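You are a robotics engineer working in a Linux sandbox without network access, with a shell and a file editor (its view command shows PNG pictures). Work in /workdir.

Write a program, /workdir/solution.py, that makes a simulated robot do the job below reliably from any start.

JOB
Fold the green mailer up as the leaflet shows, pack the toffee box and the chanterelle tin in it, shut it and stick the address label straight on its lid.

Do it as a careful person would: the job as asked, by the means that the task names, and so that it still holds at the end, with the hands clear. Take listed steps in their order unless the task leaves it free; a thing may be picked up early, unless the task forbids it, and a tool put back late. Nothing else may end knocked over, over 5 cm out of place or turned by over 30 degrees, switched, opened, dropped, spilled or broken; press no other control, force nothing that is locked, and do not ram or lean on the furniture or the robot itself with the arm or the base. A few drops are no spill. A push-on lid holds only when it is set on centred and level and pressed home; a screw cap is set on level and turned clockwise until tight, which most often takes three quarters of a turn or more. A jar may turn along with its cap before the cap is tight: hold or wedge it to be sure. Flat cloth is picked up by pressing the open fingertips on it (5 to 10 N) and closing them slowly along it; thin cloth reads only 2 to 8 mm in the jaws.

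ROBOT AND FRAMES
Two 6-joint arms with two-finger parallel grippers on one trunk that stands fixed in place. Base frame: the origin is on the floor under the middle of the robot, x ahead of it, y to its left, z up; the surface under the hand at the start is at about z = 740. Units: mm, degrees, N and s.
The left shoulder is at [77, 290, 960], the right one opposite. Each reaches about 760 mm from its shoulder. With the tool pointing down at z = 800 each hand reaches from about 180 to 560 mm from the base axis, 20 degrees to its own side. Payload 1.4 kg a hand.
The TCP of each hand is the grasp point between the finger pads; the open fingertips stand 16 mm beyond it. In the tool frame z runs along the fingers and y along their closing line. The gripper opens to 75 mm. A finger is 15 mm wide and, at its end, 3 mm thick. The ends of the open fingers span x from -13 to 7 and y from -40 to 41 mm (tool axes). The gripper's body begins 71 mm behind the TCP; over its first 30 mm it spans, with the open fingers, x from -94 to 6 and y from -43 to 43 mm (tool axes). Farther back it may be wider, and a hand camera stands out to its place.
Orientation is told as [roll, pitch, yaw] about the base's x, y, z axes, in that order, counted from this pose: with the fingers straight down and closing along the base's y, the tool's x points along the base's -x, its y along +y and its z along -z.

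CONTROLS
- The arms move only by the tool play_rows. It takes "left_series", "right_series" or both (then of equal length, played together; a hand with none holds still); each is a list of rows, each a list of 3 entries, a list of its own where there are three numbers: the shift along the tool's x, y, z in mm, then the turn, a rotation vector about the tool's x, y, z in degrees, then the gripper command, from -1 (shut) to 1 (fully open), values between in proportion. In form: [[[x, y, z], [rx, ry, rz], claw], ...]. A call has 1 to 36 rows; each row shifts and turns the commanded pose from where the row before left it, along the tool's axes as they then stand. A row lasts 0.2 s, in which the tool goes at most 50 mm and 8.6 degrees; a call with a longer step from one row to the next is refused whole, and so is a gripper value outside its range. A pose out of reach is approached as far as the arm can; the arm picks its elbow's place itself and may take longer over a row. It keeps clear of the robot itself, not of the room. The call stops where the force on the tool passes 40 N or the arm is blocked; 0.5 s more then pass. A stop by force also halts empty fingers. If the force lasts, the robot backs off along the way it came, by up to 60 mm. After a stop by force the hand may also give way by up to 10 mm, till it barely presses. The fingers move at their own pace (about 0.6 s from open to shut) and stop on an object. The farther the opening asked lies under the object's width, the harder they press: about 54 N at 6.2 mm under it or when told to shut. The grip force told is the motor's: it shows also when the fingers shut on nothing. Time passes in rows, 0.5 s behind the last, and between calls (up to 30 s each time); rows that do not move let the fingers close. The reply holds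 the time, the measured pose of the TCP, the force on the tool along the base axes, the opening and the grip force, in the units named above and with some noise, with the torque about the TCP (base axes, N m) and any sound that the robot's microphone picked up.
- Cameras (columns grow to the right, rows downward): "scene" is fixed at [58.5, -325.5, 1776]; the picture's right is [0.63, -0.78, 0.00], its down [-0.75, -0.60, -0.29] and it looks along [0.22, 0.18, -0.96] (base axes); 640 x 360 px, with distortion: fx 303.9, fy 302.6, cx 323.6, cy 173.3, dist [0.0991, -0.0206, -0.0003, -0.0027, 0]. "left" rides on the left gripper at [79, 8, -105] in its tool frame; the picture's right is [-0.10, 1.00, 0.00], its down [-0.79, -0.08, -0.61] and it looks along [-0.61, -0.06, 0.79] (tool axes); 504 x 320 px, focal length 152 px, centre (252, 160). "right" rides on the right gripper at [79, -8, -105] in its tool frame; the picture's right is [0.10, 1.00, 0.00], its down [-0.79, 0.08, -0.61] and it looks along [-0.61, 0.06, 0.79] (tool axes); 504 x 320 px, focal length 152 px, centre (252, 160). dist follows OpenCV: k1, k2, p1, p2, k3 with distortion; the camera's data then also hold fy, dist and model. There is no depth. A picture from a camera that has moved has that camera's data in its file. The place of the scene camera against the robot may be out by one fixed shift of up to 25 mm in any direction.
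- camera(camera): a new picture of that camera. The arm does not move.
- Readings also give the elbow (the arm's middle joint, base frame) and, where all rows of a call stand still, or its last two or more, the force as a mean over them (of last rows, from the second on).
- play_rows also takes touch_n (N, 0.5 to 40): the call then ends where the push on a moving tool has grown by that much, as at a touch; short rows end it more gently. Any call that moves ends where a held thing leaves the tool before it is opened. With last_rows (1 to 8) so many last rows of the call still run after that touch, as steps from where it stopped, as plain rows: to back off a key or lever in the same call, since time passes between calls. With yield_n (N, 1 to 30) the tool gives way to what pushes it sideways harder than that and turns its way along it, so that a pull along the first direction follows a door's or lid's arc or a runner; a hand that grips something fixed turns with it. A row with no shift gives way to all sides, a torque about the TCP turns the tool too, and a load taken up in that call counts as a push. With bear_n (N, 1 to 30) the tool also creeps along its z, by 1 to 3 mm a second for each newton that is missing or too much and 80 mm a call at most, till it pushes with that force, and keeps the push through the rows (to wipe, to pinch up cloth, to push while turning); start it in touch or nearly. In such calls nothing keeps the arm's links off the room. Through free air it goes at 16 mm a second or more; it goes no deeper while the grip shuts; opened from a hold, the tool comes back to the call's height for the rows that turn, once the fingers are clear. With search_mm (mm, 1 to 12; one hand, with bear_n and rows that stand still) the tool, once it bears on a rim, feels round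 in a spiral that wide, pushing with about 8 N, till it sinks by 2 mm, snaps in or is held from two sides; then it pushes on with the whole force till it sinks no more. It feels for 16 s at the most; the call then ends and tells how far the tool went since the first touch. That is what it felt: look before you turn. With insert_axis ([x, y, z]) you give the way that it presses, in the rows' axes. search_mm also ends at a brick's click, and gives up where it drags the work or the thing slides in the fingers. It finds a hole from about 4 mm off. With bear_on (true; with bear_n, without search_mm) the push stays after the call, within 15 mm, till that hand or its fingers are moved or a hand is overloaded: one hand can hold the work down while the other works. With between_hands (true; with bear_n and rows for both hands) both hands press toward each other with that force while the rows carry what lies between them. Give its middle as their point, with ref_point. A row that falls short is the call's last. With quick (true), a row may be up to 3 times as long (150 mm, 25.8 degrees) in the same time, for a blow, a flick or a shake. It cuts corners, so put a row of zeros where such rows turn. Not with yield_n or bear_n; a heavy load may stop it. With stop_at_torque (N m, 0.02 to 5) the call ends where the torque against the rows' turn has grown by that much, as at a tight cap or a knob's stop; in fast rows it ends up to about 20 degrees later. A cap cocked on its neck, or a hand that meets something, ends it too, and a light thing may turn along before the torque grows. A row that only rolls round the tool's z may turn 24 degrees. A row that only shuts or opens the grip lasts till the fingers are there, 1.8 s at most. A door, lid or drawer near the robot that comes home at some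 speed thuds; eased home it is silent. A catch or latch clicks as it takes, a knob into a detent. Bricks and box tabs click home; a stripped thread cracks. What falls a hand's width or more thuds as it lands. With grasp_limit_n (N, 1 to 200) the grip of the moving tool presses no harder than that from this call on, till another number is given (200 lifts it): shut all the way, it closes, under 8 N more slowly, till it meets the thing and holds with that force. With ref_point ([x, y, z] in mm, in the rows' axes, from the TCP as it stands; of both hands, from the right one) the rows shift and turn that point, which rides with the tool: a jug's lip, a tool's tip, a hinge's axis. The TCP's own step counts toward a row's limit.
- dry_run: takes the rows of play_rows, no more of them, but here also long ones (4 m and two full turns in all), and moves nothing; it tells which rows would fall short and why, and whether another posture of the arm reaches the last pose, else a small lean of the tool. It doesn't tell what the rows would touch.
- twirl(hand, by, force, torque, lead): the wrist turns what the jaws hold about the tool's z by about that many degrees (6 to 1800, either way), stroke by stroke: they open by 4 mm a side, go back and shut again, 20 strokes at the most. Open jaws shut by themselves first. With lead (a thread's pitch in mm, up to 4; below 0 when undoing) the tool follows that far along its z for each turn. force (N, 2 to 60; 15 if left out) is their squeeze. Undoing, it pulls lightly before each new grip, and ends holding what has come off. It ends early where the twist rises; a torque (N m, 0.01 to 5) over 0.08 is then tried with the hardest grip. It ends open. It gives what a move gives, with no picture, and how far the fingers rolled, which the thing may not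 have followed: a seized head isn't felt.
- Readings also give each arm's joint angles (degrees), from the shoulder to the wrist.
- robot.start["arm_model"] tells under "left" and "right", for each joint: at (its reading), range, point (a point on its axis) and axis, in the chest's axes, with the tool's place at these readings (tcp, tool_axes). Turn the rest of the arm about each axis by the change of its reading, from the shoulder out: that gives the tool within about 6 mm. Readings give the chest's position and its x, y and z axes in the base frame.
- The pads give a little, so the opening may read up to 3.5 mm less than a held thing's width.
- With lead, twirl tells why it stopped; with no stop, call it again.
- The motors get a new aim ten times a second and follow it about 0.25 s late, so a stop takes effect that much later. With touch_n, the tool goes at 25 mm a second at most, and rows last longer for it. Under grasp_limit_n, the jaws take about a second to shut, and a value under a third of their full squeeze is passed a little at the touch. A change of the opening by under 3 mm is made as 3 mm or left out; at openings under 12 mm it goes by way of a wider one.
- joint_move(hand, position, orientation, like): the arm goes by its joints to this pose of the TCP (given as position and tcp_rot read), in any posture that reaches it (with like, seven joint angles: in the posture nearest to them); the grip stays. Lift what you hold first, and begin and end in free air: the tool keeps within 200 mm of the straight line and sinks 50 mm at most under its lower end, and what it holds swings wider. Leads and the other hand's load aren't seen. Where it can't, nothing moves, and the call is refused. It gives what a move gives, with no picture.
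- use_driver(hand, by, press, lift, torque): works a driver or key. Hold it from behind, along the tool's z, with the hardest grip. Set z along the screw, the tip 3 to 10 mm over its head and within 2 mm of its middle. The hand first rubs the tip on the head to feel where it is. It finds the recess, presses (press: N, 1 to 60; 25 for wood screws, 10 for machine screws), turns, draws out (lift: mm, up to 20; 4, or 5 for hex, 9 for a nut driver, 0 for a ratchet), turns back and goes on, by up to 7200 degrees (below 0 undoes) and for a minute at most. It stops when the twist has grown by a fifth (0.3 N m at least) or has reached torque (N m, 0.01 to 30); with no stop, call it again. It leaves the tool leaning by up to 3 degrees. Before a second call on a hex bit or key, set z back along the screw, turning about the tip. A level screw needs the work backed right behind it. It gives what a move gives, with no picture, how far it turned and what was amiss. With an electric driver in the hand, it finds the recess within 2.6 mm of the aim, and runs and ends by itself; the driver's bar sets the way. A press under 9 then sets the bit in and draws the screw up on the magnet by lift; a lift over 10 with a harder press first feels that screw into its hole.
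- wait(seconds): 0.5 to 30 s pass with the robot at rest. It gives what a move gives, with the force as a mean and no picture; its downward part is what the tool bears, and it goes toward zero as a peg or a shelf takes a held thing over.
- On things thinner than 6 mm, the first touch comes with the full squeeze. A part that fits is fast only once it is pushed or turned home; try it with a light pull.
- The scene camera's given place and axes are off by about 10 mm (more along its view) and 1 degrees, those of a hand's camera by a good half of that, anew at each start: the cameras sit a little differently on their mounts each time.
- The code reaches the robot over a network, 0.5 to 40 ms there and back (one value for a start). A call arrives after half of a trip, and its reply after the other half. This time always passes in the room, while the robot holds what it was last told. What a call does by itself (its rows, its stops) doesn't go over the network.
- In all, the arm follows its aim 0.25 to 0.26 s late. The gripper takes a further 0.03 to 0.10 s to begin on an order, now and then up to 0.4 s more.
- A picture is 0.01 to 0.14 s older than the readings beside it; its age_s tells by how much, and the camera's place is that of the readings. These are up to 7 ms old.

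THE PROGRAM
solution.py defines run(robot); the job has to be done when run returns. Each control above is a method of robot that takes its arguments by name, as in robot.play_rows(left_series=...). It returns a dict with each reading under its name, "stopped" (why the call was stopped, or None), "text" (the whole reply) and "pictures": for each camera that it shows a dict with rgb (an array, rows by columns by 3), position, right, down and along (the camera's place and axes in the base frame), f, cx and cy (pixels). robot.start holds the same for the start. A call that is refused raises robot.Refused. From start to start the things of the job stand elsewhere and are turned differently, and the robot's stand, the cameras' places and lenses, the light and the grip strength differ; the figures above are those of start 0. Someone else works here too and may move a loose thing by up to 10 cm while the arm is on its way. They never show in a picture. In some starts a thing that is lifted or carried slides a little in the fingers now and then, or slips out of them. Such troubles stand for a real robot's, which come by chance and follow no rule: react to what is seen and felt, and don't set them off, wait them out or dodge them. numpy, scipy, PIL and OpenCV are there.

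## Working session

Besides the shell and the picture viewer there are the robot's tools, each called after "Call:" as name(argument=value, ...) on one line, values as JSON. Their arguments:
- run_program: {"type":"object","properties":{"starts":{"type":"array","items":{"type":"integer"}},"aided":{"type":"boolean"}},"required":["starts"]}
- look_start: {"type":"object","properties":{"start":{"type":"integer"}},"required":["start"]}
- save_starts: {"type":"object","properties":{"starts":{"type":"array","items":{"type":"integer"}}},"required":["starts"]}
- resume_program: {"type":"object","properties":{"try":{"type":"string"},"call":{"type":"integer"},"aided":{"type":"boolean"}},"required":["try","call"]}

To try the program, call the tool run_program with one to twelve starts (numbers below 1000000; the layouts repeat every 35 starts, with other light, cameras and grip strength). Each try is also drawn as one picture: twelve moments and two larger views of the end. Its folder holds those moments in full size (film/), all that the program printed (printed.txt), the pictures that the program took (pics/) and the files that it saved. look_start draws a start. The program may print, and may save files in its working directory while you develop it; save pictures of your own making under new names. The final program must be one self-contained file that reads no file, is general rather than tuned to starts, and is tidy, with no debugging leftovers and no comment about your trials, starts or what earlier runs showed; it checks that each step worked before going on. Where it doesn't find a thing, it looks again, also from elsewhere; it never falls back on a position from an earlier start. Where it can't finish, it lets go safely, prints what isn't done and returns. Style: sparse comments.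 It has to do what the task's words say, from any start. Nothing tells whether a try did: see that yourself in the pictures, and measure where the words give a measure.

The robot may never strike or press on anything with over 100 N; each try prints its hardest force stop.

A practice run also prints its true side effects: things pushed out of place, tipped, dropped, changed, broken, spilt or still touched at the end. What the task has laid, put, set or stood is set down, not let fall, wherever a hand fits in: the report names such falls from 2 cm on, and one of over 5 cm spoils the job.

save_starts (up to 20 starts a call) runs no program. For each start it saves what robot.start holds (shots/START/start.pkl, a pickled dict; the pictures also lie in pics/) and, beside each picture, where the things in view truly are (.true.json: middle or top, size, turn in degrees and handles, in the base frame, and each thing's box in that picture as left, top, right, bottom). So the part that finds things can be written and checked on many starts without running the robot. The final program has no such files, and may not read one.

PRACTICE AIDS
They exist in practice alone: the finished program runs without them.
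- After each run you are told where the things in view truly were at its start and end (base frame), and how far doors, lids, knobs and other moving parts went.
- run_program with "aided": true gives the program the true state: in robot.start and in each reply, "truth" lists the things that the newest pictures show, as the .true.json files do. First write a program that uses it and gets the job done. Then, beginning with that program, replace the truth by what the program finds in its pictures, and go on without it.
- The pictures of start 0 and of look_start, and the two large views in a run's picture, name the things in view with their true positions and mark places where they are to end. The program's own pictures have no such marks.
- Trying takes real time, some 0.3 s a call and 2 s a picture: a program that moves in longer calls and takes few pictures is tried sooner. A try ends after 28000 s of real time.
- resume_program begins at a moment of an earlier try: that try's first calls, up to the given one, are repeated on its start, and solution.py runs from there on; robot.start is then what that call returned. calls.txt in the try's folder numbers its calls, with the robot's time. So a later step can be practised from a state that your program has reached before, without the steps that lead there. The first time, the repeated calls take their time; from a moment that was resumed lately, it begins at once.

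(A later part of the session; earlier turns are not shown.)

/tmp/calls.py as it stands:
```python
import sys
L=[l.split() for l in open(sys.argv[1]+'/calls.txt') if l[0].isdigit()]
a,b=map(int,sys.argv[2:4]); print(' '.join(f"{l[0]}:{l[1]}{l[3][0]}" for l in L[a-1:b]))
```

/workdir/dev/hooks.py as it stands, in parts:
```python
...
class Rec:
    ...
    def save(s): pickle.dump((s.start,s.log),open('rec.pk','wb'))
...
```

```bash
cd /workdir && cat src/e_bench.py
```

```text
# ------------------------------------------------ looking and getting about

SURVEY = [pose(*spec, gap=OPEN) for spec in (
    ((300, 140, 220), 0, 0, 0), ((290, 300, 190), -5, 0, 0), ((420, 360, 170), 0, 0, -30),
    ((470, 300, 160), 10, -15, 45), ((480, 230, 140), 25, 10, 100), ((420, 280, 130), 0, 48, 88),
    ((330, 220, 130), 5, 40, 20), ((420, 130, 140), 40, 10, 10), ((330, 170, 150), 0, 0, 45))]
WATCH = [((-70, 210, 170), 0, 10, 60), ((-110, 150, 210), 0, 0, 20), ((0, 250, 150), 0, 25, 85)]
HANGING = {LEFT: 25, RIGHT: 100}  # how far the goods and the label reach beyond the fingertips
SLIDING = 0.4  # friction of card on the table
SLIP = 0.3  # how much farther a fingertip goes than the blank that it drags
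FEEDER = block(np.linspace(-57, 87, 9), np.linspace(-60, 60, 7), [0, -25, -50])
PRESSABLE = [((-52, -78), (275, 78)), ((-52, -220), (53, 220)), ((-52, -140), (99, 140))]
PRESS_POINTS = lifted(grid(range(-30, 260, 35), range(-190, 191, 38)), 3)
FOLD_RANGES = {"front": range(0, 121, 8), "back": range(0, 121, 8), "lid": range(-56, 95, 7), "tuck": range(0, 150, 10),
               "ear": range(-70, 121, 10), "wing": range(0, 150, 10), "outer": range(0, 91, 10)}


def near(place, other, mm, deg):
    return norm(place[:2] - other[:2]) < mm and abs(wrap(place[2] - other[2])) < deg


def trails(points, places):
    """The ways of fingertips that drag the blank by these points, and how far they keep from its rim."""
    frames, local = [Frame.on_table(*place) for place in places], [points]
    for before, after in zip(frames, frames[1:]):
        local.append(local[-1] + SLIP * (local[-1] - after.local(before.world(local[-1]))))
    inside = np.max([-box_distance(np.array(local)[..., :2], *corners) for corners in PRESSABLE], axis=0)
    return np.stack([frame.world(p) for frame, p in zip(frames, local)], 1), inside.min(0)


def good_points(name, frame):
    length, width, height = GOODS[name]
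    return frame.world(block(np.linspace(-0.5, 0.5, 7) * length, np.linspace(-0.5, 0.5, 4) * width, [height]))


class Bench:
    """Knows where things are and moves the hands among them."""

    def __init__(self, robot):
        self.hands = Hands(robot)
        self.arms = {arm.side: arm for arm in self.hands.arms}
        self.mailer = self.label = self.site = None
        self.folds, self.goods = {}, {}
        self.worked = []  # folds that have been worked on since they were last seen
        self.holds = {}  # side: the stroke by which that hand holds the mailer
        self.loads = {}  # side: the poses that would put back what that hand carries
        self.handled = set()  # goods that have been picked up
        self.rolled = set()  # sides whose wall has been worked on

    def tour(self, poses):
        views = []
        for p in poses:
            self.hands.travel({arm: BASE.put([p], arm.side) for arm in self.hands.arms})
            views += [View(self.hands, arm) for arm in self.hands.arms]
        return views

    def look(self, unsure=(), anywhere=False):
        """Measures the mailer from where the hands are. unsure: folds that may stand at any angle."""
        views = [View(self.hands, arm) for side, arm in self.arms.items() if side not in self.holds]

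        def fit(place):
            place, folds, count, share = fit_card(views, place, self.folds)
            for name in unsure:
                folds[name] = scan_fold(views, Frame.on_table(*place), {name: 0, **folds}, name, FOLD_RANGES[name.split()[-1]])
            if unsure:
                place, folds, count, share = fit_card(views, place, folds)
            enough = 20 if near(place, self.mailer.place, 20, 8) else 100
            return share * (count > enough), Frame.on_table(*place), folds

        best = fit(self.mailer.place)
        for start in [self.mailer.place] + [None] * anywhere:
            if best[0] < 0.8:
                other = fit(find_card(views, self.folds, start))
                best = other if other[0] > best[0] + 0.03 else best
        if best[0] > 0.6:
            self.mailer, self.folds = best[1:]
        return best[0] > 0.6

    def locate(self, *unsure):
        """Looks, and if need be looks again from elsewhere; False if the hands had to move for that."""
        unsure = [*self.worked, *unsure]
        at_once = self.look(unsure) or self.look_around(unsure)
        self.worked = []
        return at_once

    def look_around(self, unsure=()):
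        for spot in WATCH:
            for side in set(self.arms) - set(self.holds):
                self.stand_by(side, spot)
            if self.look(unsure, anywhere=True):
                return False
        raise Setback("the mailer is not to be seen as it should be")

    def obstacles(self, side):
        return np.vstack([gripper_points([self.arms[-side].now]), self.label.world(FEEDER),
                          card_points(self.mailer, self.folds), card_points(self.mailer, self.folds, rim=False),
                          *(good_points(*good) for good in self.goods.items())])

    def fly(self, side, goal):
        """Takes a hand through the air to a pose, by a way that passes everything."""
        arm, points = self.arms[side], self.obstacles(side)
        start = arm.now._replace(gap=arm.goal.gap)
        goal = goal._replace(gap=0) if side in self.loads else goal
        below = HANGING[side] * (side in self.loads)

        def room(p):
            corners = gripper_points([p])
            return min(clearance(p, points), corners[:, 2].min() - TABLE, self.site.room(corners, feeder=False) + 10)

        def raised(p, height, back=0):
            p = shifted(p, -back * p.R[:, 2])
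            return arm.eased([shifted(p, Z * max(0, TABLE + height - p.p[2]))])[0]

        aside = self.watch_pose(side, WATCH[0])._replace(gap=start.gap)
        ways = [[goal]] + [[raised(start, height, back), *via, raised(goal, height, back), goal]
                           for via in ([], [aside]) for back in (0, 70) for height in (110, 170, 260)]
        needed, rated = min(20 + below, room(start), room(goal)) - 4, []
        for way in ways:
            rated.append(min(map(room, arm.sweep([start, *way]))))
            if rated[-1] >= needed:
                break
        if arm.margin([goal]) < 0 or not self.hands.travel({arm: ways[np.argmax(rated)]}):
            raise Setback(f"the {arm.name} hand did not get to its place")

    def watch_pose(self, side, spot, beyond=20):
        (dx, dy, z), *angles = spot
        x, y, _ = self.mailer.origin
        at = np.clip(x + dx, 270, 430), max(side * y + dy, beyond), z
        return self.arms[side].eased(BASE.put([pose(at, *angles, gap=OPEN)], side))[0]

    def stand_by(self, side, spot=WATCH[0]):
        self.fly(side, self.watch_pose(side, spot))

    def make_way(self, side, points):
        """Takes a hand aside if it is idle and near these points."""
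        hand = gripper_points([self.arms[side].now])
        if side not in {*self.holds, *self.loads} and cKDTree(points[:, :2]).query(hand[:, :2])[0].min() < 55:
            self.fly(side, self.watch_pose(side, WATCH[0], max(20, (side * points[:, 1]).max() + 160)))

    def approach(self, stroke):
        """Hovers for a stroke till the mailer is seen from there where it was expected."""
        poor_view = False
        for _ in range(4):
            expected = self.mailer.place
            self.make_way(-stroke.side, gripper_points(self.mailer.put(stroke.poses)))
            self.fly(stroke.side, self.mailer.put(stroke.hover)[0])
            if not self.look() and not poor_view:
                self.look_around()
                poor_view = near(self.mailer.place, expected, 20, 8)
            elif near(self.mailer.place, expected, 20, 8):
                return
        raise Setback("the mailer does not stay in place")

    def play(self, stroke, *parts, frame=None):
        arm = self.arms[stroke.side]
        if not self.hands.go(arm, (frame or self.mailer).put(sum(parts, [])), stroke.step):
            raise Setback(f"the {arm.name} hand was stopped")

    def drive(self, stroke, most, holder=None):
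        arm = self.arms[stroke.side]
        if not self.hands.drive(arm, self.mailer.put(stroke.work), stroke.step, most, holder):
            self.play(stroke, [p for p in stroke.leave if not p.force.any()] or stroke.hover)
            raise Setback(f"the {arm.name} hand was stopped")

    def perform(self, stroke, seconds, holder=None):
        """With a holder, the hand makes up in the end for what that one gave way."""
        self.approach(stroke)
        first = holder and holder.now
        self.play(stroke, stroke.hover, stroke.enter, stroke.work)
        if holder:
            self.play(stroke, self.mailer.put(stroke.work[-1:]), frame=holder.motion(first))
        self.hands.wait(seconds)
        self.play(stroke, stroke.leave)

    def hold(self, stroke, thickness=None):
        if self.holds.get(stroke.side) is stroke:
            return
        self.release(stroke.side)
        self.approach(stroke)
        self.play(stroke, stroke.hover, stroke.enter, stroke.work)
        self.holds[stroke.side] = stroke
        if thickness and not thickness[0] < self.arms[stroke.side].gap < thickness[1]:
            raise Setback("the jaws missed the card")

    def release(self, side):
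        if side in self.holds:
            stroke = self.holds.pop(side)
            self.play(stroke, stroke.leave)

    def carry(self, side, place):
        """Slides the mailer over the table in the hand that pinches it."""
        if near(self.mailer.place, place, 8, 3):
            return
        held, start = self.holds[side].work[-1], self.mailer.place
        way = interpolated([start, vec(*place[:2], start[2] + wrap(place[2] - start[2]))], (15, 15, 5))
        poses = [Frame.on_table(*p).put([held._replace(force=-3 * Z)])[0] for p in way[1:]]
        card = placed(card_points(LOCAL, self.folds), way).reshape(-1, 3)
        self.make_way(-side, np.vstack([gripper_points(poses), card[card[:, 2] > self.arms[-side].now.p[2] - 30]]))
        self.mailer = Frame.on_table(*place)
        if not self.hands.go(self.arms[side], poses + self.mailer.put([held])):
            self.mailer = Frame.on_table(*way[np.argmin(norm([p.p - self.arms[side].now.p for p in poses]))])
            raise Setback("the mailer could not be moved on")

    def on_blank(self, side, way, height=0, down=0):
        """A fingertip along a way over the blank; leaning, it presses softly."""
        tips = (way + (height - TABLE) * Z) * (1, side, 1)
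        steps = np.diff(tips, axis=0, prepend=tips[:1])
        poses = [pose(p, np.interp(p[0], [220, 360], [-25, 5]), 35, force=down * (SLIDING * step / (norm(step) + 1) - Z))
                 for p, step in zip(tips, steps)]
        return [self.arms[side].eased([p])[0] for p in BASE.put(poses, side)]

    def press_points(self, leg):
        """The best two points to drag the blank by along this leg, and how well they will do."""
        def rate(side, way):
            poses = self.on_blank(side, way)
            return min(2 * self.arms[side].margin(poses), self.site.room(gripper_points(poses)),
                       self.site.inland(way).min() - 25, 15)

        ways, inside = trails(PRESS_POINTS, leg)
        usable = inside > min(14, np.sort(inside)[-8])
        points, ways = PRESS_POINTS[usable], ways[usable][:, np.linspace(0, len(leg) - 1, 4).astype(int)]
        left, right = (np.minimum([rate(side, way) for way in ways], inside[usable] - 8) for side in (LEFT, RIGHT))
        abreast, apart = (ways[:, None] - ways)[..., 1].min(2), norm(points[:, None] - points)
        score = np.minimum(np.minimum.outer(left, right), np.minimum(abreast - 100, (apart - 170) / 4)) + apart / 100
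        return score.max(), points[list(np.unravel_index(score.argmax(), score.shape))]

    def drag(self, place):
        """Slides the flat blank under two fingertips, leg by leg."""
        def tips(side, part, *how):
            return self.on_blank(side, ways[side][part], *how)

        def together(step, *parts):
            paths = {arm: sum((tips(side, *part) for part in parts), []) for side, arm in self.arms.items()}
            if not self.hands.go_both(paths, step):
                raise Setback("the blank could not be moved")

        first, whole, last = slice(1), slice(None), slice(-1, None)
        for done in range(9):
            if near(self.mailer.place, place, 14 + 2 * done, 5 + done / 2):
                return
            route = self.site.route(self.mailer.place, place, self.folds, self.goods.values())
            spun = np.abs(route[:, 2] - route[0, 2])
            legs = [route[spun <= most] for most in (90, 70, 50, 25)]
            options = [(*self.press_points(leg), leg) for leg in {len(leg): leg for leg in legs}.values()]
            _, points, leg = max(options, key=lambda option: min(option[0], 8) + abs(option[2][-1, 2] - route[0, 2]) / 20)
            ways = dict(zip((LEFT, RIGHT), trails(points, leg)[0]))
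            for side in sorted(self.arms, key=lambda side: side * (self.arms[side].now.p - ways[side][0])[1]):
                self.fly(side, tips(side, first, 70)[0])
            if not (self.locate() and near(self.mailer.place, leg[0], 15, 6)):
                continue
            leg[0] += (*(self.mailer.place - leg[0])[:2], wrap(self.mailer.heading - leg[0, 2]))
            ways = dict(zip((LEFT, RIGHT), trails(points, leg)[0]))
            together(8, (first, 12), (first, 0), (first, 0, 8))
            self.mailer = Frame.on_table(*leg[len(leg) // 2])
            together(15, (whole, 0, 8))
            self.mailer = Frame.on_table(*leg[-1])
            together(12, (last, 0, 4), (last, 0), (last, 8), (last, 70))
            self.locate()
        raise Setback("the blank does not get to its place")

    def shove(self, place):
        """Slides the shut box between two fingertips."""
        def tips(side, places, *how):
            return [self.arms[side].eased(Frame.on_table(*p).put([beside_box(*how)], side))[0] for p in places]

        def together(*legs):
            paths = {arm: sum((tips(side, *leg) for leg in legs), []) for side, arm in self.arms.items()}
            if not self.hands.go_both(paths, 10):
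                raise Setback("the box could not be moved")

        for side in self.arms:
            self.fly(side, tips(side, [self.mailer.place], 25, 110)[0])
        self.locate()
        way = interpolated([self.mailer.place, place], (15, 15, 5))
        together((way[:1], 25, 110), (way[:1], 15, 25), (way[:1], 0, 25, 2), (way, 0, 25, 5))
        together((way[-1:], 0, 25), (way[-1:], 15, 25), (way[-1:], 25, 110))
        self.mailer = Frame.on_table(*place)
        self.locate()

    def withdraw(self):
        """Lets go of the mailer, puts back what is carried and takes both hands clear."""
        for side, arm in self.arms.items():
            if side in self.loads:
                continue
            here = arm.now._replace(gap=min(arm.gap + 25, OPEN) if arm.gap > 1 else 0)
            self.hands.go(arm, [here], grasp_limit_n=200)
            self.hands.go(arm, arm.eased([shifted(here, 15 * Z - 60 * here.R[:, 2])]))
        self.holds = {}
        for side, poses in list(self.loads.items()):
            self.fly(side, poses[0])
            self.hands.go(self.arms[side], poses, 10)
            del self.loads[side]
        for side in self.arms:
            self.stand_by(side)
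```

```bash
cd /workdir && cat src/c_moves.py | sed -n 1,30p; grep -n "class Hands" -A175 src/a_base.py
```

```text
# --------------------------------------------------------------- the moves
# Told for the left hand, in the mailer's frame unless another is given.

LEFT, RIGHT = 1, -1
LOCAL = Frame(np.zeros(3), np.eye(3))
SIDEWAYS = LOCAL.sub((0, 30, 0), Z, -90)


class Stroke:
    """One piece of handwork: through the air to hover, then enter, work and leave."""

    def __init__(self, side, hover, enter, work=(), leave=(), frame=LOCAL, step=12):
        self.side, self.step = side, step
        self.hover, self.enter, self.work, self.leave = (frame.put(p, side) for p in (hover, enter, work, leave))
        self.poses = self.hover + self.enter + self.work + self.leave


def level(y, z, lean, push=0, down=0, pitch=0):
    return pose((0, y, z), pitch, lean, force=(0, -push, -down))


def behind(hinge, angle, radius, lean, force=0, pitch=0):
    """The finger behind a wall that stands at this angle, pushing it on."""
    return level(hinge + radius * cos(angle) + 4 * sin(angle), radius * sin(angle) - 4 * cos(angle), lean,
                 force * sin(angle), -force * cos(angle), pitch)


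def hold_down(side, y, lean):
    return Stroke(side, [level(y, 70, lean)], [level(y, 25, lean)],
                  [level(y, 8, lean), level(y, 3, lean, 0, 5), level(y, 3, lean, 0, 12), level(y, 3, lean, 2, 22)],
282:class Hands:
283-    """Plays fingertip poses on both arms and keeps track of what they were last told."""
284-
285-    def __init__(self, robot):
286-        self.robot = robot
287-        self.left, self.right = self.arms = [Arm(robot.start, name) for name in ("left", "right")]
288-        self.heard = ""
289-
290-    def update(self, reply):
291-        for arm in self.arms:
292-            arm.read(reply)
293-        self.heard += "".join(line for line in reply.get("text", "").splitlines() if line.startswith("heard"))
294-        return reply
295-
296-    def other(self, arm):
297-        return self.right if arm is self.left else self.left
298-
299-    def wait(self, seconds):
300-        self.update(self.robot.wait(seconds=seconds))
301-
302-    def go(self, arm, poses, step=15, **options):
303-        return self.play({arm: self.straight(arm, poses, step)}, **options)
304-
305-    def go_both(self, paths, step=15):
306-        return self.play({arm: self.straight(arm, poses, step) for arm, poses in paths.items()})
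307-
308-    def travel(self, paths):
309-        """Moves through free air, joint by joint, so that the way is always within reach."""
310-        return self.play({arm: self.by_joints(arm, poses) for arm, poses in paths.items()})
311-
312-    def grip(self, arm, gap, **options):
313-        return self.go(arm, [arm.goal._replace(gap=gap)], **options)
314-
315-    def drive(self, arm, poses, step, most, holder=None):
316-        """Follows poses against a resistance, aiming beyond each by what the fingertip stayed behind before.
317-
318-        With a holder, the poses go along with that hand as it gives way.
319-        """
320-        lead, first = np.zeros(3), holder and holder.now
321-        for p in poses:
322-            if holder:
323-                p, = holder.motion(first).put([p])
324-            if not self.go(arm, [shifted(p, lead * p.force.any())], step):
325-                return False
326-            lead += 0.7 * (p.p - arm.now.p)
327-            lead *= min(1, most * arm.give(p, lead / norm(lead)) / norm(lead))
328-        return True
329-
330-    @staticmethod
331-    def between(start, end, step):
332-        spin = rotvec(start[1].T @ end[1])
333-        n = int(max(norm(end[0] - start[0]) / step, norm(spin) / 8)) + 1
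334-        return [(start[0] + (end[0] - start[0]) * t, start[1] @ turn(spin * t)) for t in np.arange(1, n + 1) / n]
335-
336-    def straight(self, arm, poses, step):
337-        path, last = [], arm.command
338-        for arm.goal in poses:
339-            end = arm.commanded(arm.goal)[:2]
340-            path += [(*p, arm.goal.gap) for p in self.between(last, end, step)]
341-            last = end
342-        return path
343-
344-    def by_joints(self, arm, poses):
345-        path, last = [], arm.command
346-        for arm.goal in poses:
347-            q0, q1 = arm.inverse(*last)[0], arm.aim(arm.goal)
348-            n = int(np.abs((q1 - q0) * (1.5, 1.5, 1.5, 1, 1, 1)).max() / 7) + 1
349-            for q in np.linspace(q0, q1, n + 1)[1:]:
350-                path += [(*p, arm.goal.gap) for p in self.between(last, arm.forward(q)[:2], 46)]
351-                last = path[-1][:2]
352-        return path
353-
354-    @staticmethod
355-    def rows(arm, path):
356-        rows, (p0, R0) = [], arm.command
357-        for p, R, gap in path:
358-            shift = ((p - R @ TIP) - (p0 - R0 @ TIP)) @ R0
359-            rows.append([shift.tolist(), rotvec(R0.T @ R).tolist(), float(np.clip(gap / OPEN * 2 - 1, -1, 1))])
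360-            p0, R0 = p, R
361-        return rows
362-
363-    def play(self, paths, **options):
364-        """Plays the paths together; False if a hand was stopped for good or fell short."""
365-        for _ in range(4):
366-            n = max(map(len, paths.values()))
367-            paths = {arm: path + path[-1:] * (n - len(path)) for arm, path in paths.items()}
368-            for first in range(0, n, 36):
369-                part = {arm: path[first:first + 36] for arm, path in paths.items()}
370-                series = {arm.name + "_series": self.rows(arm, path) for arm, path in part.items()}
371-                reply = self.update(self.robot.play_rows(**series, **options))
372-                for arm, path in part.items():
373-                    arm.command = path[-1][:2]
374-                short = "short by" in reply["text"]
375-                if reply["stopped"] or short:
376-                    break
377-            else:
378-                return True
379-            # After a stop the robot counts further rows from where the hands are.
380-            for arm in self.arms if reply["stopped"] else part:
381-                arm.command = arm.reading
382-            if short or "left the tool" not in reply["stopped"]:
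383-                return False
384-            done = first + np.argmin(sum(norm([p[0] - arm.reading[0] for p in path]) for arm, path in part.items()))
385-            paths = {arm: self.between_rows(arm, path[done:]) for arm, path in paths.items()}
386-            for arm in set(self.arms) - set(paths):
387-                paths[arm] = self.straight(arm, [arm.goal], 15)
388-        return False
389-
390-    def between_rows(self, arm, path):
391-        return [(*p, path[0][2]) for p in self.between(arm.command, path[0], 15)] + path[1:]
392-
393-
```

```bash
cd /workdir && sed -n 355,447p runs/115_start273/calls.txt | cut -c1-150 | awk '{printf "%s | ", $0} END {print ""}' | cut -c1-4000; echo; ls runs/115_start273 runs/115_start273/pics | tail -40 | tr '\n' ' '; echo; python3 /tmp/calls.py runs/115_start278 1 140; grep -i stop runs/115_start278/calls.txt | head
```

```text
355 746.9 s play_rows | 356 746.9 s camera | 357 747.9 s play_rows | 358 747.9 s camera | 359 751.0 s play_rows | 360 751.0 s camera | 361 752.1 s camera | 362 753.2 s play_rows | 363 754.8 s play_rows | 364 755.5 s play_rows | 365 757.0 s play_rows | 366 759.8 s play_rows | 367 762.0 s play_rows | 368 762.0 s camera | 369 762.0 s camera | 370 763.3 s play_rows | 371 764.0 s play_rows | 372 764.0 s camera | 373 764.1 s camera | 374 768.2 s play_rows | 375 770.4 s play_rows | 376 770.4 s camera | 377 770.4 s camera | 378 774.5 s play_rows | 379 774.5 s camera | 380 774.5 s camera | 381 775.0 s camera | 382 775.8 s play_rows | 383 777.4 s play_rows | 384 778.1 s play_rows | 385 779.6 s play_rows | 386 781.7 s play_rows | 387 782.9 s play_rows | 388 782.9 s camera | 389 782.9 s camera | 390 784.3 s play_rows | 391 785.0 s play_rows | 392 785.0 s camera | 393 785.1 s camera | 394 789.7 s play_rows |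 395 791.8 s play_rows | 396 791.8 s camera | 397 791.8 s camera | 398 795.2 s play_rows | 399 796.7 s play_rows | 400 797.4 s play_rows | 401 799.0 s play_rows | 402 801.2 s play_rows | 403 803.3 s play_rows | 404 803.3 s camera | 405 803.3 s camera | 406 804.6 s play_rows | 407 805.3 s play_rows | 408 805.3 s camera | 409 805.3 s camera | 410 809.4 s play_rows | 411 811.5 s play_rows | 412 811.5 s camera | 413 811.6 s camera | 414 815.1 s play_rows | 415 816.6 s play_rows | 416 817.4 s play_rows | 417 818.9 s play_rows | 418 821.0 s play_rows | 419 823.1 s play_rows | 420 823.1 s camera | 421 823.2 s camera | 422 824.6 s play_rows | 423 825.3 s play_rows | 424 825.3 s camera | 425 825.3 s camera | 426 829.3 s play_rows | 427 831.4 s play_rows | 428 831.4 s camera | 429 831.5 s camera | 430 834.5 s play_rows | 431 836.0 s play_rows | 432 836.7 s play_rows | 433 838.2 s play_rows | 434 840.3 s play_rows | 435 842.5 s play_rows | 436 842.5 s camera | 437 842.5 s camera | 438 843.8 s play_rows | 439 844.6 s play_rows | 440 844.6 s camera | 441 844.6 s camera | 442 847.1 s play_rows | 443 848.6 s play_rows | 444 849.3 s play_rows | 445 850.8 s play_rows | 446 852.0 s play_rows | 447 853.1 s play_rows | 

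437_left.json 437_left.png 438_right.json 438_right.png 441_left.json 441_left.png 442_right.json 442_right.png 449_left.json 449_left.png 450_right.json 450_right.png 453_left.json 453_left.png 454_right.json 454_right.png 457_left.json 457_left.png 458_right.json 458_right.png 466_left.json 466_left.png 467_right.json 467_right.png 470_left.json 470_left.png 471_right.json 471_right.png 474_left.json 474_left.png 475_right.json 475_right.png 482_left.json 482_left.png 483_right.json 483_right.png 486_left.json 486_left.png 487_right.json 487_right.png 
1:3.2p 2:3.2c 3:3.3c 4:5.5p 5:5.5c 6:5.5c 7:7.6p 8:7.6c 9:7.7c 10:11.5p 11:11.5c 12:11.6c 13:13.7p 14:13.8c 15:13.8c 16:16.0p 17:16.0c 18:16.1c 19:19.1p 20:19.2c 21:19.2c 22:21.4p 23:21.4c 24:21.5c 25:23.6p 26:23.7c 27:23.7c 28:56.2p 29:56.3c 30:57.9p 31:59.0p 32:59.7p 33:63.3p 34:65.6p 35:65.6c 36:70.6p 37:75.2p 38:75.3c 39:75.3c 40:79.0p 41:84.7p 42:85.4p 43:87.0p 44:87.7p 45:89.2p 46:92.2p 47:95.1p 48:95.2c 49:95.2c 50:100.0p 51:103.0p 52:103.0c 53:103.0c 54:106.1p 55:110.3p 56:111.0p 57:112.5p 58:113.3p 59:114.8p 60:117.8p 61:120.5p 62:120.5c 63:120.6c 64:125.9p 65:128.8p 66:128.8c 67:128.9c 68:132.1p 69:136.1p 70:138.6p 71:138.6c 72:138.7c 73:141.8p 74:143.5p 75:143.5c 76:143.6c 77:148.1p 78:150.6p 79:150.7c 80:152.9p 81:156.0p 82:159.6w 83:161.5p 84:163.5p 85:163.5c 86:165.5p 87:166.3p 88:167.8p 89:168.5p 90:170.1p 91:172.6p 92:176.0p 93:176.0c 94:176.1c 95:181.3p 96:184.5p 97:184.5c 98:184.6c 99:187.8p 100:193.2p 101:195.7p 102:195.8c 103:195.8c 104:197.9p 105:197.9c 106:198.0c 107:202.5p 108:205.4p 109:205.5c 110:207.8p 111:210.9p 112:214.5w 113:216.4p 114:218.5p 115:218.5c 116:223.4p 117:231.9w 118:234.5p 119:238.6p 120:241.4p 121:241.4c 122:241.5c 123:243.3p 124:245.3p 125:245.3c 126:245.4c 127:249.8p 128:252.4p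 129:252.4c 130:254.8p 131:257.9p 132:261.4w 133:263.6p 134:267.7p 135:269.5p 136:269.5c 137:269.6c 138:273.8p 139:275.8p 140:275.8c
```

```bash
cd /workdir && ls -t dev /tmp/*.py | head -40 | tr '\n' ' '; echo; cat src/d_plan.py; grep -n "def wipe" -A8 src/c_moves.py; grep -n "^BOX_HOLD" -A4 src/c_moves.py; grep -n "def lay_label" -A22 src/c_moves.py
```

```text
/tmp/main_115.py /tmp/lf.py /tmp/hv.py /tmp/main_113.py /tmp/lh.py /tmp/pm.py /tmp/calls.py /tmp/main_110.py /tmp/e.py /tmp/t60.py /tmp/t61.py /tmp/c3.py /tmp/v1.py /tmp/c2.py /tmp/lb5.py /tmp/c1.py /tmp/e3.py /tmp/c56.py /tmp/e2.py /tmp/c46.py /tmp/e1.py /tmp/lb4.py /tmp/lb3.py /tmp/lb2.py /tmp/lb.py /tmp/g56.py /tmp/ear.py /tmp/t59.py /tmp/park.py /tmp/sv.py /tmp/r50.py /tmp/r53.py /tmp/r66.py /tmp/gl.py /tmp/tab2.py /tmp/wr.py /tmp/lev.py /tmp/palm.py /tmp/t1.py /tmp/rolls.py 
# ------------------------------------------------------- where to do the work

def both_sides(**angles):
    return {f"{hand} {name.replace('_', ' ')}": angle for name, angle in angles.items() for hand in ("left", "right")}


WALLS_UP = {"front": 83, "back": 90, "lid": -35, "tuck": 10, **both_sides(front_ear=0, back_ear=-35)}
EARS_IN = {**WALLS_UP, **both_sides(front_ear=85, back_ear=85)}
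LOCKED = both_sides(outer=90, ridge=90, inner=90)
TRAY = {**EARS_IN, **LOCKED, "front": 90, "back": 89}
SHUT = {**TRAY, **both_sides(wing=90), "lid": 90, "tuck": 90}

Stage = namedtuple("Stage", "strokes folds headings carrier")
FACING, ACROSS = range(-45, 46, 5), range(70, 111, 5)
NUDGING = Stage([FRONT_HOLD, FRONT_NUDGE], {}, ACROSS, None)
STAGES = {
    "front wall": Stage([FRONT_HOLD, FRONT_RAISE, LEFT_PINCH], {}, ACROSS, None),
    "back wall": Stage([TUCK_HOLD, TUCK_NUDGE, BACK_HOLD, BACK_RAISE, crease_back(160)], {"front": 83}, ACROSS, LEFT_PINCH),
    "right ears": Stage([fold_ear(RIGHT, 1, -40), fold_ear(RIGHT, -1), RIGHT_PINCH], WALLS_UP, FACING, LEFT_PINCH),
    "left side": Stage([fold_ear(LEFT, 1, -40), fold_ear(LEFT, -1), level_ear(80), slip_under(LEFT),
                        roll_wall(LEFT), SIDE_HOLD],
                       EARS_IN, FACING, RIGHT_PINCH),
    "right side": Stage([slip_under(RIGHT), roll_wall(RIGHT)],
                        {**TRAY, "right outer": 0, "right ridge": 0, "right inner": 0}, FACING, SIDE_HOLD),
    "packing": Stage([lay_in(15, 3, 60), grab_lid(-30)], TRAY, FACING, SIDE_HOLD),
    "flaps": Stage([fold_tuck(), fold_wing(LEFT), fold_wing(RIGHT)], {**TRAY, "lid": LID_WORK}, FACING, grab_lid(-30)),
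    "shutting": Stage([BACKSTOP, tuck_in(0, 70), press_lid()], SHUT, FACING, fold_wing(LEFT)),
}


def labelling(yaw):
    return Stage([lay_label(yaw), BOX_HOLD, wipe(-24), wipe(24)], SHUT, FACING, None)


def stage_moves(stage):
    held = [(stage.carrier.side, stage.carrier.work[-1:] + stage.carrier.leave)] if stage.carrier else []
    return held + [(stroke.side, stroke.poses) for stroke in stage.strokes]


def placed(points, places):
    """Points of a frame on the table, for each of the frame's places (x, y, heading)."""
    return np.swapaxes(spins(places) @ points.T, 1, 2) + lifted(places[:, :2], TABLE)[:, None]


def spins(places):
    return Rotation.from_rotvec(places[:, 2:] * Z, degrees=True).as_matrix()


def box_distance(points, low, high):
    beyond = np.maximum(low - points, points - high)
    return norm(np.maximum(beyond, 0)) + np.minimum(beyond.max(-1), 0)


def platform_room(points):
    return box_distance(points, (-200, -430, PLATFORM_BOTTOM), (PLATFORM_FRONT, 430, PLATFORM_TOP)) - 15


def thinned(points, cell=14):
    return points[np.unique(np.round(points / cell), axis=0, return_index=True)[1]]


class Site:
    """Rates places for the mailer by the arms' reach and by the room left to all that stands around."""

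    def __init__(self, arms, label, edges, blank):
        self.arms, self.label, self.edges = arms, label, edges
        # The leaflet stands at the back of the table, somewhere beyond the blank.
        self.far = max(600, card_points(blank, {})[:, 0].max() + 20, 800 - self.inland(400 * X))

    def inland(self, points):
        return -(points[..., :2] @ self.edges[:, :2].T + self.edges[:, 2]).max(-1)

    def room(self, points, feeder=True):
        rooms = [self.far - points[..., 0] + 0.25 * (points[..., 2] - TABLE), points[..., 0] - 70, platform_room(points)]
        if feeder:
            local = self.label.local(points)
            rooms += [box_distance(local, (-35, -60, -200), (87, 60, 0)), box_distance(local, (-57, -38, -4), (0, 38, 4))]
        return np.min(rooms, axis=(0, -1))

    def reach(self, moves, places):
        margins = [self.arms[side].solve(placed(np.array([p.p for p in poses]), places),
                                         spins(places)[:, None] @ np.array([p.R for p in poses]))[1].min(1)
                   for side, poses in moves]
        return np.min(margins, axis=0)

    @staticmethod
    def cloud(moves, folds):
        points = np.vstack([card_points(LOCAL, folds)] + [gripper_points(poses) for _, poses in moves])
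        return thinned(points[(points[:, 2] < 125) | (points[:, 0] > 100)])

    def rate(self, moves, folds, places):
        score = 2 * np.minimum(self.reach(moves, places), 10) + np.minimum(self.inland(places) - 85, 0) / 2
        cloud = self.cloud(moves, folds)
        for part in np.array_split(np.arange(len(places)), len(places) // 100 + 1):
            score[part] += np.minimum(self.room(placed(cloud, places[part])), 20)
        return score

    def choose(self, stage, previous=None):
        moves = stage_moves(stage)
        places = grid(np.arange(350, 500, 12.0), np.arange(-200, 261, 15.0), stage.headings)
        liking = -np.abs(places - (385, -100, np.median(stage.headings))) @ (0.015, 0.012, 0.06)
        shortlist = np.argsort(-2 * np.minimum(self.reach(moves, places), 10) - liking)[:2500]
        places, score = places[shortlist], self.rate(moves, stage.folds, places[shortlist]) + liking[shortlist]
        if stage.carrier:
            best = np.argsort(-score)[:150]
            places, carry = places[best], [(stage.carrier.side, stage.carrier.work[-1:])]
            way = [self.rate(carry, stage.folds, previous + (places - previous) * t) for t in (0.2, 0.4, 0.6, 0.8)]
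            score = score[best] + np.min(way, axis=0)
        if previous is not None:
            score -= 0.02 * norm(places - previous)
        return places[score.argmax()]

    def route(self, start, goal, folds, goods=()):
        """Places from start to goal, turning about the blank's middle where there is room."""
        def middles(places, sign):
            return places + sign * (spins(places) @ (45 * X))

        rim, best = card_points(LOCAL, folds)[::2], (np.inf, None)
        spin = wrap(goal[2] - start[2])
        first, last = middles(np.array([start, goal]), 1)
        for heading in start[2] + spin, start[2] + spin - np.copysign(360, spin):
            end = vec(*last[:2], heading)
            vias = [[vec(x, y, start[2]), vec(x, y, heading)] for x, y in grid(range(320, 481, 15), range(-150, 281, 20))]
            for via in [[], *vias]:
                path = interpolated([first, *via, end])
                points = placed(rim, middles(path, -1))
                rooms = np.min([self.room(points)] + [norm(points - good.origin).min(1) - 55 for good in goods], axis=0)
                cost = (20 * max(0, min(18, rooms[0], rooms[-1]) - rooms.min()) + np.maximum(18 - rooms, 0).mean()
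                        + len(path) + 0.3 * points[..., 1].max() * (not goods)
                        + np.maximum(150 - self.inland(path), 0).mean() / 2)
                best = min(best, (cost, middles(path, -1)), key=lambda option: option[0])
        return best[1]


293:def wipe(across):
294-    y = LABEL_PLACE[1] + across
295-    return Stroke(LEFT, [on_lid(45, y, 30)], [on_lid(45, y, 5), on_lid(45, y, 0, 6)], [on_lid(-50, y, 0, 6)],
296-                  [on_lid(-50, y, 30)], step=10)
297-
298-
299-def beside_box(out, z, push=0):
300-    return pose((0, HALF_WIDTH + 3 + out, z), 0, 20, force=(0, -push, 0))
301-
289:BOX_HOLD = Stroke(LEFT, [on_lid(35, 130, 70)], [on_lid(35, 62, 12), on_lid(35, 62, -2)], [on_lid(35, 62, -2, 12)],
290-                  [on_lid(35, 62, -2), on_lid(35, 70, 40)], step=8)
291-
292-
293-def wipe(across):
271:def lay_label(yaw):
272-    """The hanging label's far edge sticks first; the hand then sinks toward the front and slips off."""
273-    R = LOCAL.put([pose((0, 0, 0), 25, 0, yaw)], RIGHT)[0].R
274-    touch = (LABEL_PLACE + X * (LABEL_LENGTH / 2 - 3) - R @ (97 * Z)) * (1, -1, 1)
275-
276-    def at(x, z, gap=0):
277-        return pose((touch[0] + x, touch[1], LID_HEIGHT + z), 25, 0, yaw, gap)
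278-
279-    high = touch[2] - LID_HEIGHT
280-    return Stroke(RIGHT, [at(0, high + 30)], [at(0, high + 8), at(0, high - 3)],
281-                  [at(-10, 75), at(-24, 53), at(-36, 32), at(-44, 17)],
282-                  [at(-44, 17, 16), at(-58, 11, 16), at(-66, 9, 16), at(-90, 9, 16), at(-110, 70, 16)], step=4)
283-
284-
285-def on_lid(x, y, z, down=0):
286-    return pose((x, y, LID_HEIGHT + z), 0, 55, 90, force=(0, 0, -down))
287-
288-
289-BOX_HOLD = Stroke(LEFT, [on_lid(35, 130, 70)], [on_lid(35, 62, 12), on_lid(35, 62, -2)], [on_lid(35, 62, -2, 12)],
290-                  [on_lid(35, 62, -2), on_lid(35, 70, 40)], step=8)
291-
292-
293-def wipe(across):
```

```bash
cd /workdir && ls runs/115_start278 runs/115_start278/pics | tr '\n' ' ' | cut -c1-2500; echo; cat runs/115_start278/pics/003_left.json; ls runs/115_start273/pics | grep png | tail -42 | head -24 | tr '\n' ' '; ls -d runs/*start33 runs/*start138 runs/*start68 2>/dev/null
```

```text
runs/115_start278: calls.txt film film.png pics printed.txt solution.py  runs/115_start278/pics: 000_left.json 000_left.png 000_right.json 000_right.png 000_scene.json 000_scene.png 002_left.json 002_left.png 003_right.json 003_right.png 006_left.json 006_left.png 007_right.json 007_right.png 009_left.json 009_left.png 010_right.json 010_right.png 013_left.json 013_left.png 014_right.json 014_right.png 016_left.json 016_left.png 017_right.json 017_right.png 019_left.json 019_left.png 020_right.json 020_right.png 023_left.json 023_left.png 024_right.json 024_right.png 026_left.json 026_left.png 027_right.json 027_right.png 029_left.json 029_left.png 030_right.json 030_right.png 033_left.json 033_left.png 040_left.json 040_left.png 044_left.json 044_left.png 045_right.json 045_right.png 057_left.json 057_left.png 058_right.json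 058_right.png 062_left.json 062_left.png 063_right.json 063_right.png 075_left.json 075_left.png 076_right.json 076_right.png 080_left.json 080_left.png 081_right.json 081_right.png 086_left.json 086_left.png 087_right.json 087_right.png 091_left.json 091_left.png 092_right.json 092_right.png 095_right.json 095_right.png 103_right.json 103_right.png 112_left.json 112_left.png 113_right.json 113_right.png 117_left.json 117_left.png 118_right.json 118_right.png 123_left.json 123_left.png 124_right.json 124_right.png 126_left.json 126_left.png 127_right.json 127_right.png 131_right.json 131_right.png 138_right.json 138_right.png 145_left.json 145_left.png 146_right.json 146_right.png 150_left.json 150_left.png 151_right.json 151_right.png 154_left.json 154_left.png 162_left.json 162_left.png 163_right.json 163_right.png 167_left.json 167_left.png 179_left.json 179_left.png 180_right.json 180_right.png 183_left.json 183_left.png 184_right.json 184_right.png 188_left.json 188_left.png 189_right.json 189_right.png 192_left.json 192_left.png 193_right.json 193_right.png 196_left.json 196_left.png 197_right.json 197_right.png 200_left.json 200_left.png 202_left.json 202_left.png 204_left.json 204_left.png 207_left.json 207_left.png 214_left.json 214_left.png 215_right.json 215_right.png 217_left.json 217_left.png 218_right.json 218_right.png 222_left.json 222_left.png 223_right.json 223_right.png 225_left.json 225_left.png 226_right.json 226_right.png 229_left.json 229_left.png 232_left.json 232_left.png 234_left.json 234_left.png 236_left.json 236_left.png 245_left.json 245_left.png 246_right.json 246_right.png 249_left.json 249_left.png 250

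380_left.png 381_right.png 383_left.png 384_right.png 387_right.png 392_right.png 394_right.png 400_right.png 402_right.png 404_right.png 405_right.png 412_left.png 413_right.png 416_left.png 417_right.png 420_left.png 421_right.png 424_left.png 425_right.png 426_right.png 433_left.png 434_right.png 437_left.png 438_right.png runs/081_start33
runs/083_start33
runs/108_start138cat: runs/115_start278/pics/003_left.json: No such file or directory
```

```bash
cd /workdir && python3 /tmp/calls.py runs/115_start278 140 240; ls runs/115_start278/film; ls runs/115_start278/pics | grep png | sed -n 55,110p | tr '\n' ' '; python3 - <<'E'
from PIL import Image, ImageDraw
import glob
def sheet(d,names,out,cols=3):
    ims=[Image.open(f'{d}/{n}.png').convert('RGB') for n in names]
    w,h=ims[0].size
    S=Image.new('RGB',(w*cols,h*((len(ims)+cols-1)//cols)))
    for i,(im,n) in enumerate(zip(ims,names)):
        ImageDraw.Draw(im).text((4,4),n,fill=(255,255,0)); S.paste(im,(w*(i%cols),h*(i//cols)))
    S.save(out)
sheet('runs/115_start278/pics',['080_left','081_right','086_left','087_right','117_left','118_right','145_left','146_right','150_left','151_right','154_left','162_left'],'/tmp/s278.png')
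sheet('runs/115_start273/pics',['404_right','405_right','412_left','413_right','416_left','417_right'],'/tmp/s273.png')
E
grep -n "^TUCK_HOLD\|^TUCK_NUDGE\|^BACK_HOLD\|^BACK_RAISE\|^FRONT_HOLD\|^FRONT_NUDGE\|^FRONT_RAISE\|def crease_back\|def nudge" -A6 src/c_moves.py | head -90
```

```text
140:275.8c 141:283.6p 142:284.6p 143:292.4p 144:293.6p 145:294.4p 146:295.9p 147:296.6p 148:298.1p 149:301.1p 150:304.2p 151:304.2c 152:304.3c 153:306.3p 154:307.1p 155:307.1c 156:307.1c 157:312.1p 158:314.2p 159:314.3c 160:314.3c 161:320.5p 162:323.8p 163:323.9c 164:323.9c 165:330.5p 166:330.5c 167:330.6c 168:334.9p 169:338.0p 170:338.1c 171:343.0p 172:343.1c 173:346.1p 174:346.2c 175:350.6p 176:350.7c 177:352.1p 178:353.6p 179:354.6p 180:356.1p 181:357.9p 182:360.8p 183:360.8c 184:360.8c 185:365.1p 186:365.1c 187:365.2c 188:366.5p 189:370.1p 190:370.1c 191:370.1c 192:375.7p 193:375.7c 194:375.8c 195:380.0p 196:385.0p 197:385.0c 198:389.8p 199:389.8c 200:392.5p 201:392.6c 202:397.1p 203:397.2c 204:405.5p 205:406.2p 206:407.7p 207:408.5p 208:410.0p 209:415.0p 210:417.9p 211:418.0c 212:418.0c 213:420.1p 214:420.8p 215:420.8c 216:420.9c 217:424.8p 218:427.0p 219:427.0c 220:427.1c 221:432.3p 222:432.3c 223:432.4c 224:435.0p 225:437.7p 226:437.8c 227:437.8c 228:441.9p 229:444.1p 230:444.1c 231:444.2c 232:449.2p 233:452.6p 234:452.6c 235:452.7c 236:458.6p 237:458.7c 238:458.7c 239:463.0p 240:466.2p
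00_0s.png
01_56s.png
02_79s.png
03_106s.png
04_136s.png
05_170s.png
06_205s.png
07_261s.png
08_331s.png
09_415s.png
10_493s.png
11_604s.png
162_left.png 163_right.png 167_left.png 179_left.png 180_right.png 183_left.png 184_right.png 188_left.png 189_right.png 192_left.png 193_right.png 196_left.png 197_right.png 200_left.png 202_left.png 204_left.png 207_left.png 214_left.png 215_right.png 217_left.png 218_right.png 222_left.png 223_right.png 225_left.png 226_right.png 229_left.png 232_left.png 234_left.png 236_left.png 245_left.png 246_right.png 249_left.png 250_right.png 253_left.png 254_right.png 256_left.png 257_right.png 261_left.png 262_right.png 265_left.png 266_right.png 269_left.png 270_right.png 272_left.png 273_right.png 277_left.png 294_left.png 295_right.png 298_left.png 299_right.png 303_left.png 304_right.png 307_left.png 308_right.png 315_left.png 316_right.png 34:def nudge(side, hinge, length):
35-    """Lifts a flat flap by friction on its edge, so that it keeps a gap for a finger."""
36-    def lifting(angle, push):
37-        return level(hinge + 2 + length * cos(angle), 2 + length * sin(angle), min(-12, -2 - angle), push)
38-
39-    edge = hinge + length
40-    return Stroke(side, [level(edge + 19, 60, -5)],
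--
47:FRONT_HOLD, FRONT_NUDGE = hold_down(LEFT, 18, 45), nudge(RIGHT, HALF_DEPTH, WALL)
48:FRONT_RAISE = Stroke(
49-    RIGHT, [level(135, 40, 35)], [level(135, 15, 35), level(124.5, 2, 35), level(112.5, 2, 35)],
50-    [behind(HALF_DEPTH, angle, 52, 35, 4) for angle in (20, 40, 60, 80, 100, 120, 135, 146)],
51-    [behind(HALF_DEPTH, *spec) for spec in ((120, 52, 35, 2), (95, 52, 35), (70, 55, 35))] + [level(106, 95, 20)],
52-    SIDEWAYS, 15)
53:TUCK_HOLD, TUCK_NUDGE = hold_down(RIGHT, -170, 45), nudge(LEFT, TUCK_HINGE, TUCK)
54:BACK_HOLD = hold_down(RIGHT, 19, 19)
55:BACK_RAISE = Stroke(
56-    LEFT, [level(297, 40, 35)], [level(297, 15, 35), level(286.5, 2, 35), level(270.5, 2, 35)],
57-    [behind(HALF_DEPTH, *spec) for spec in (
58-        (15, 210, 35, 1), (30, 205, 45, 1), (45, 200, 60, 1), (60, 185, 63, 1), (72, 130, 63, 2), (78, 80, 58, 3),
59-        (85, 50, 55, 5), (100, 50, 53, 6))], [], SIDEWAYS, 15)
60-
61-
62:def crease_back(depth):
63-    """Presses the leaning back wall on down, so far that it springs back to upright."""
64-    pressing = zip((112, 124, 135, 145, 153, depth - 3, depth, depth, depth), (7, 9, 11, 13, 15, 17, 18, 18, 18))
65-    return Stroke(LEFT, [], [], [behind(HALF_DEPTH, angle, 50, 50, force) for angle, force in pressing],
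66-                  [behind(HALF_DEPTH, *spec) for spec in ((140, 50, 50, 6), (120, 50, 50, 2), (95, 50, 52), (70, 50, 58))]
67-                  + [level(147, 35, 55), level(235, 60, 40), level(260, 130, 15)], SIDEWAYS, 8)
68-
```

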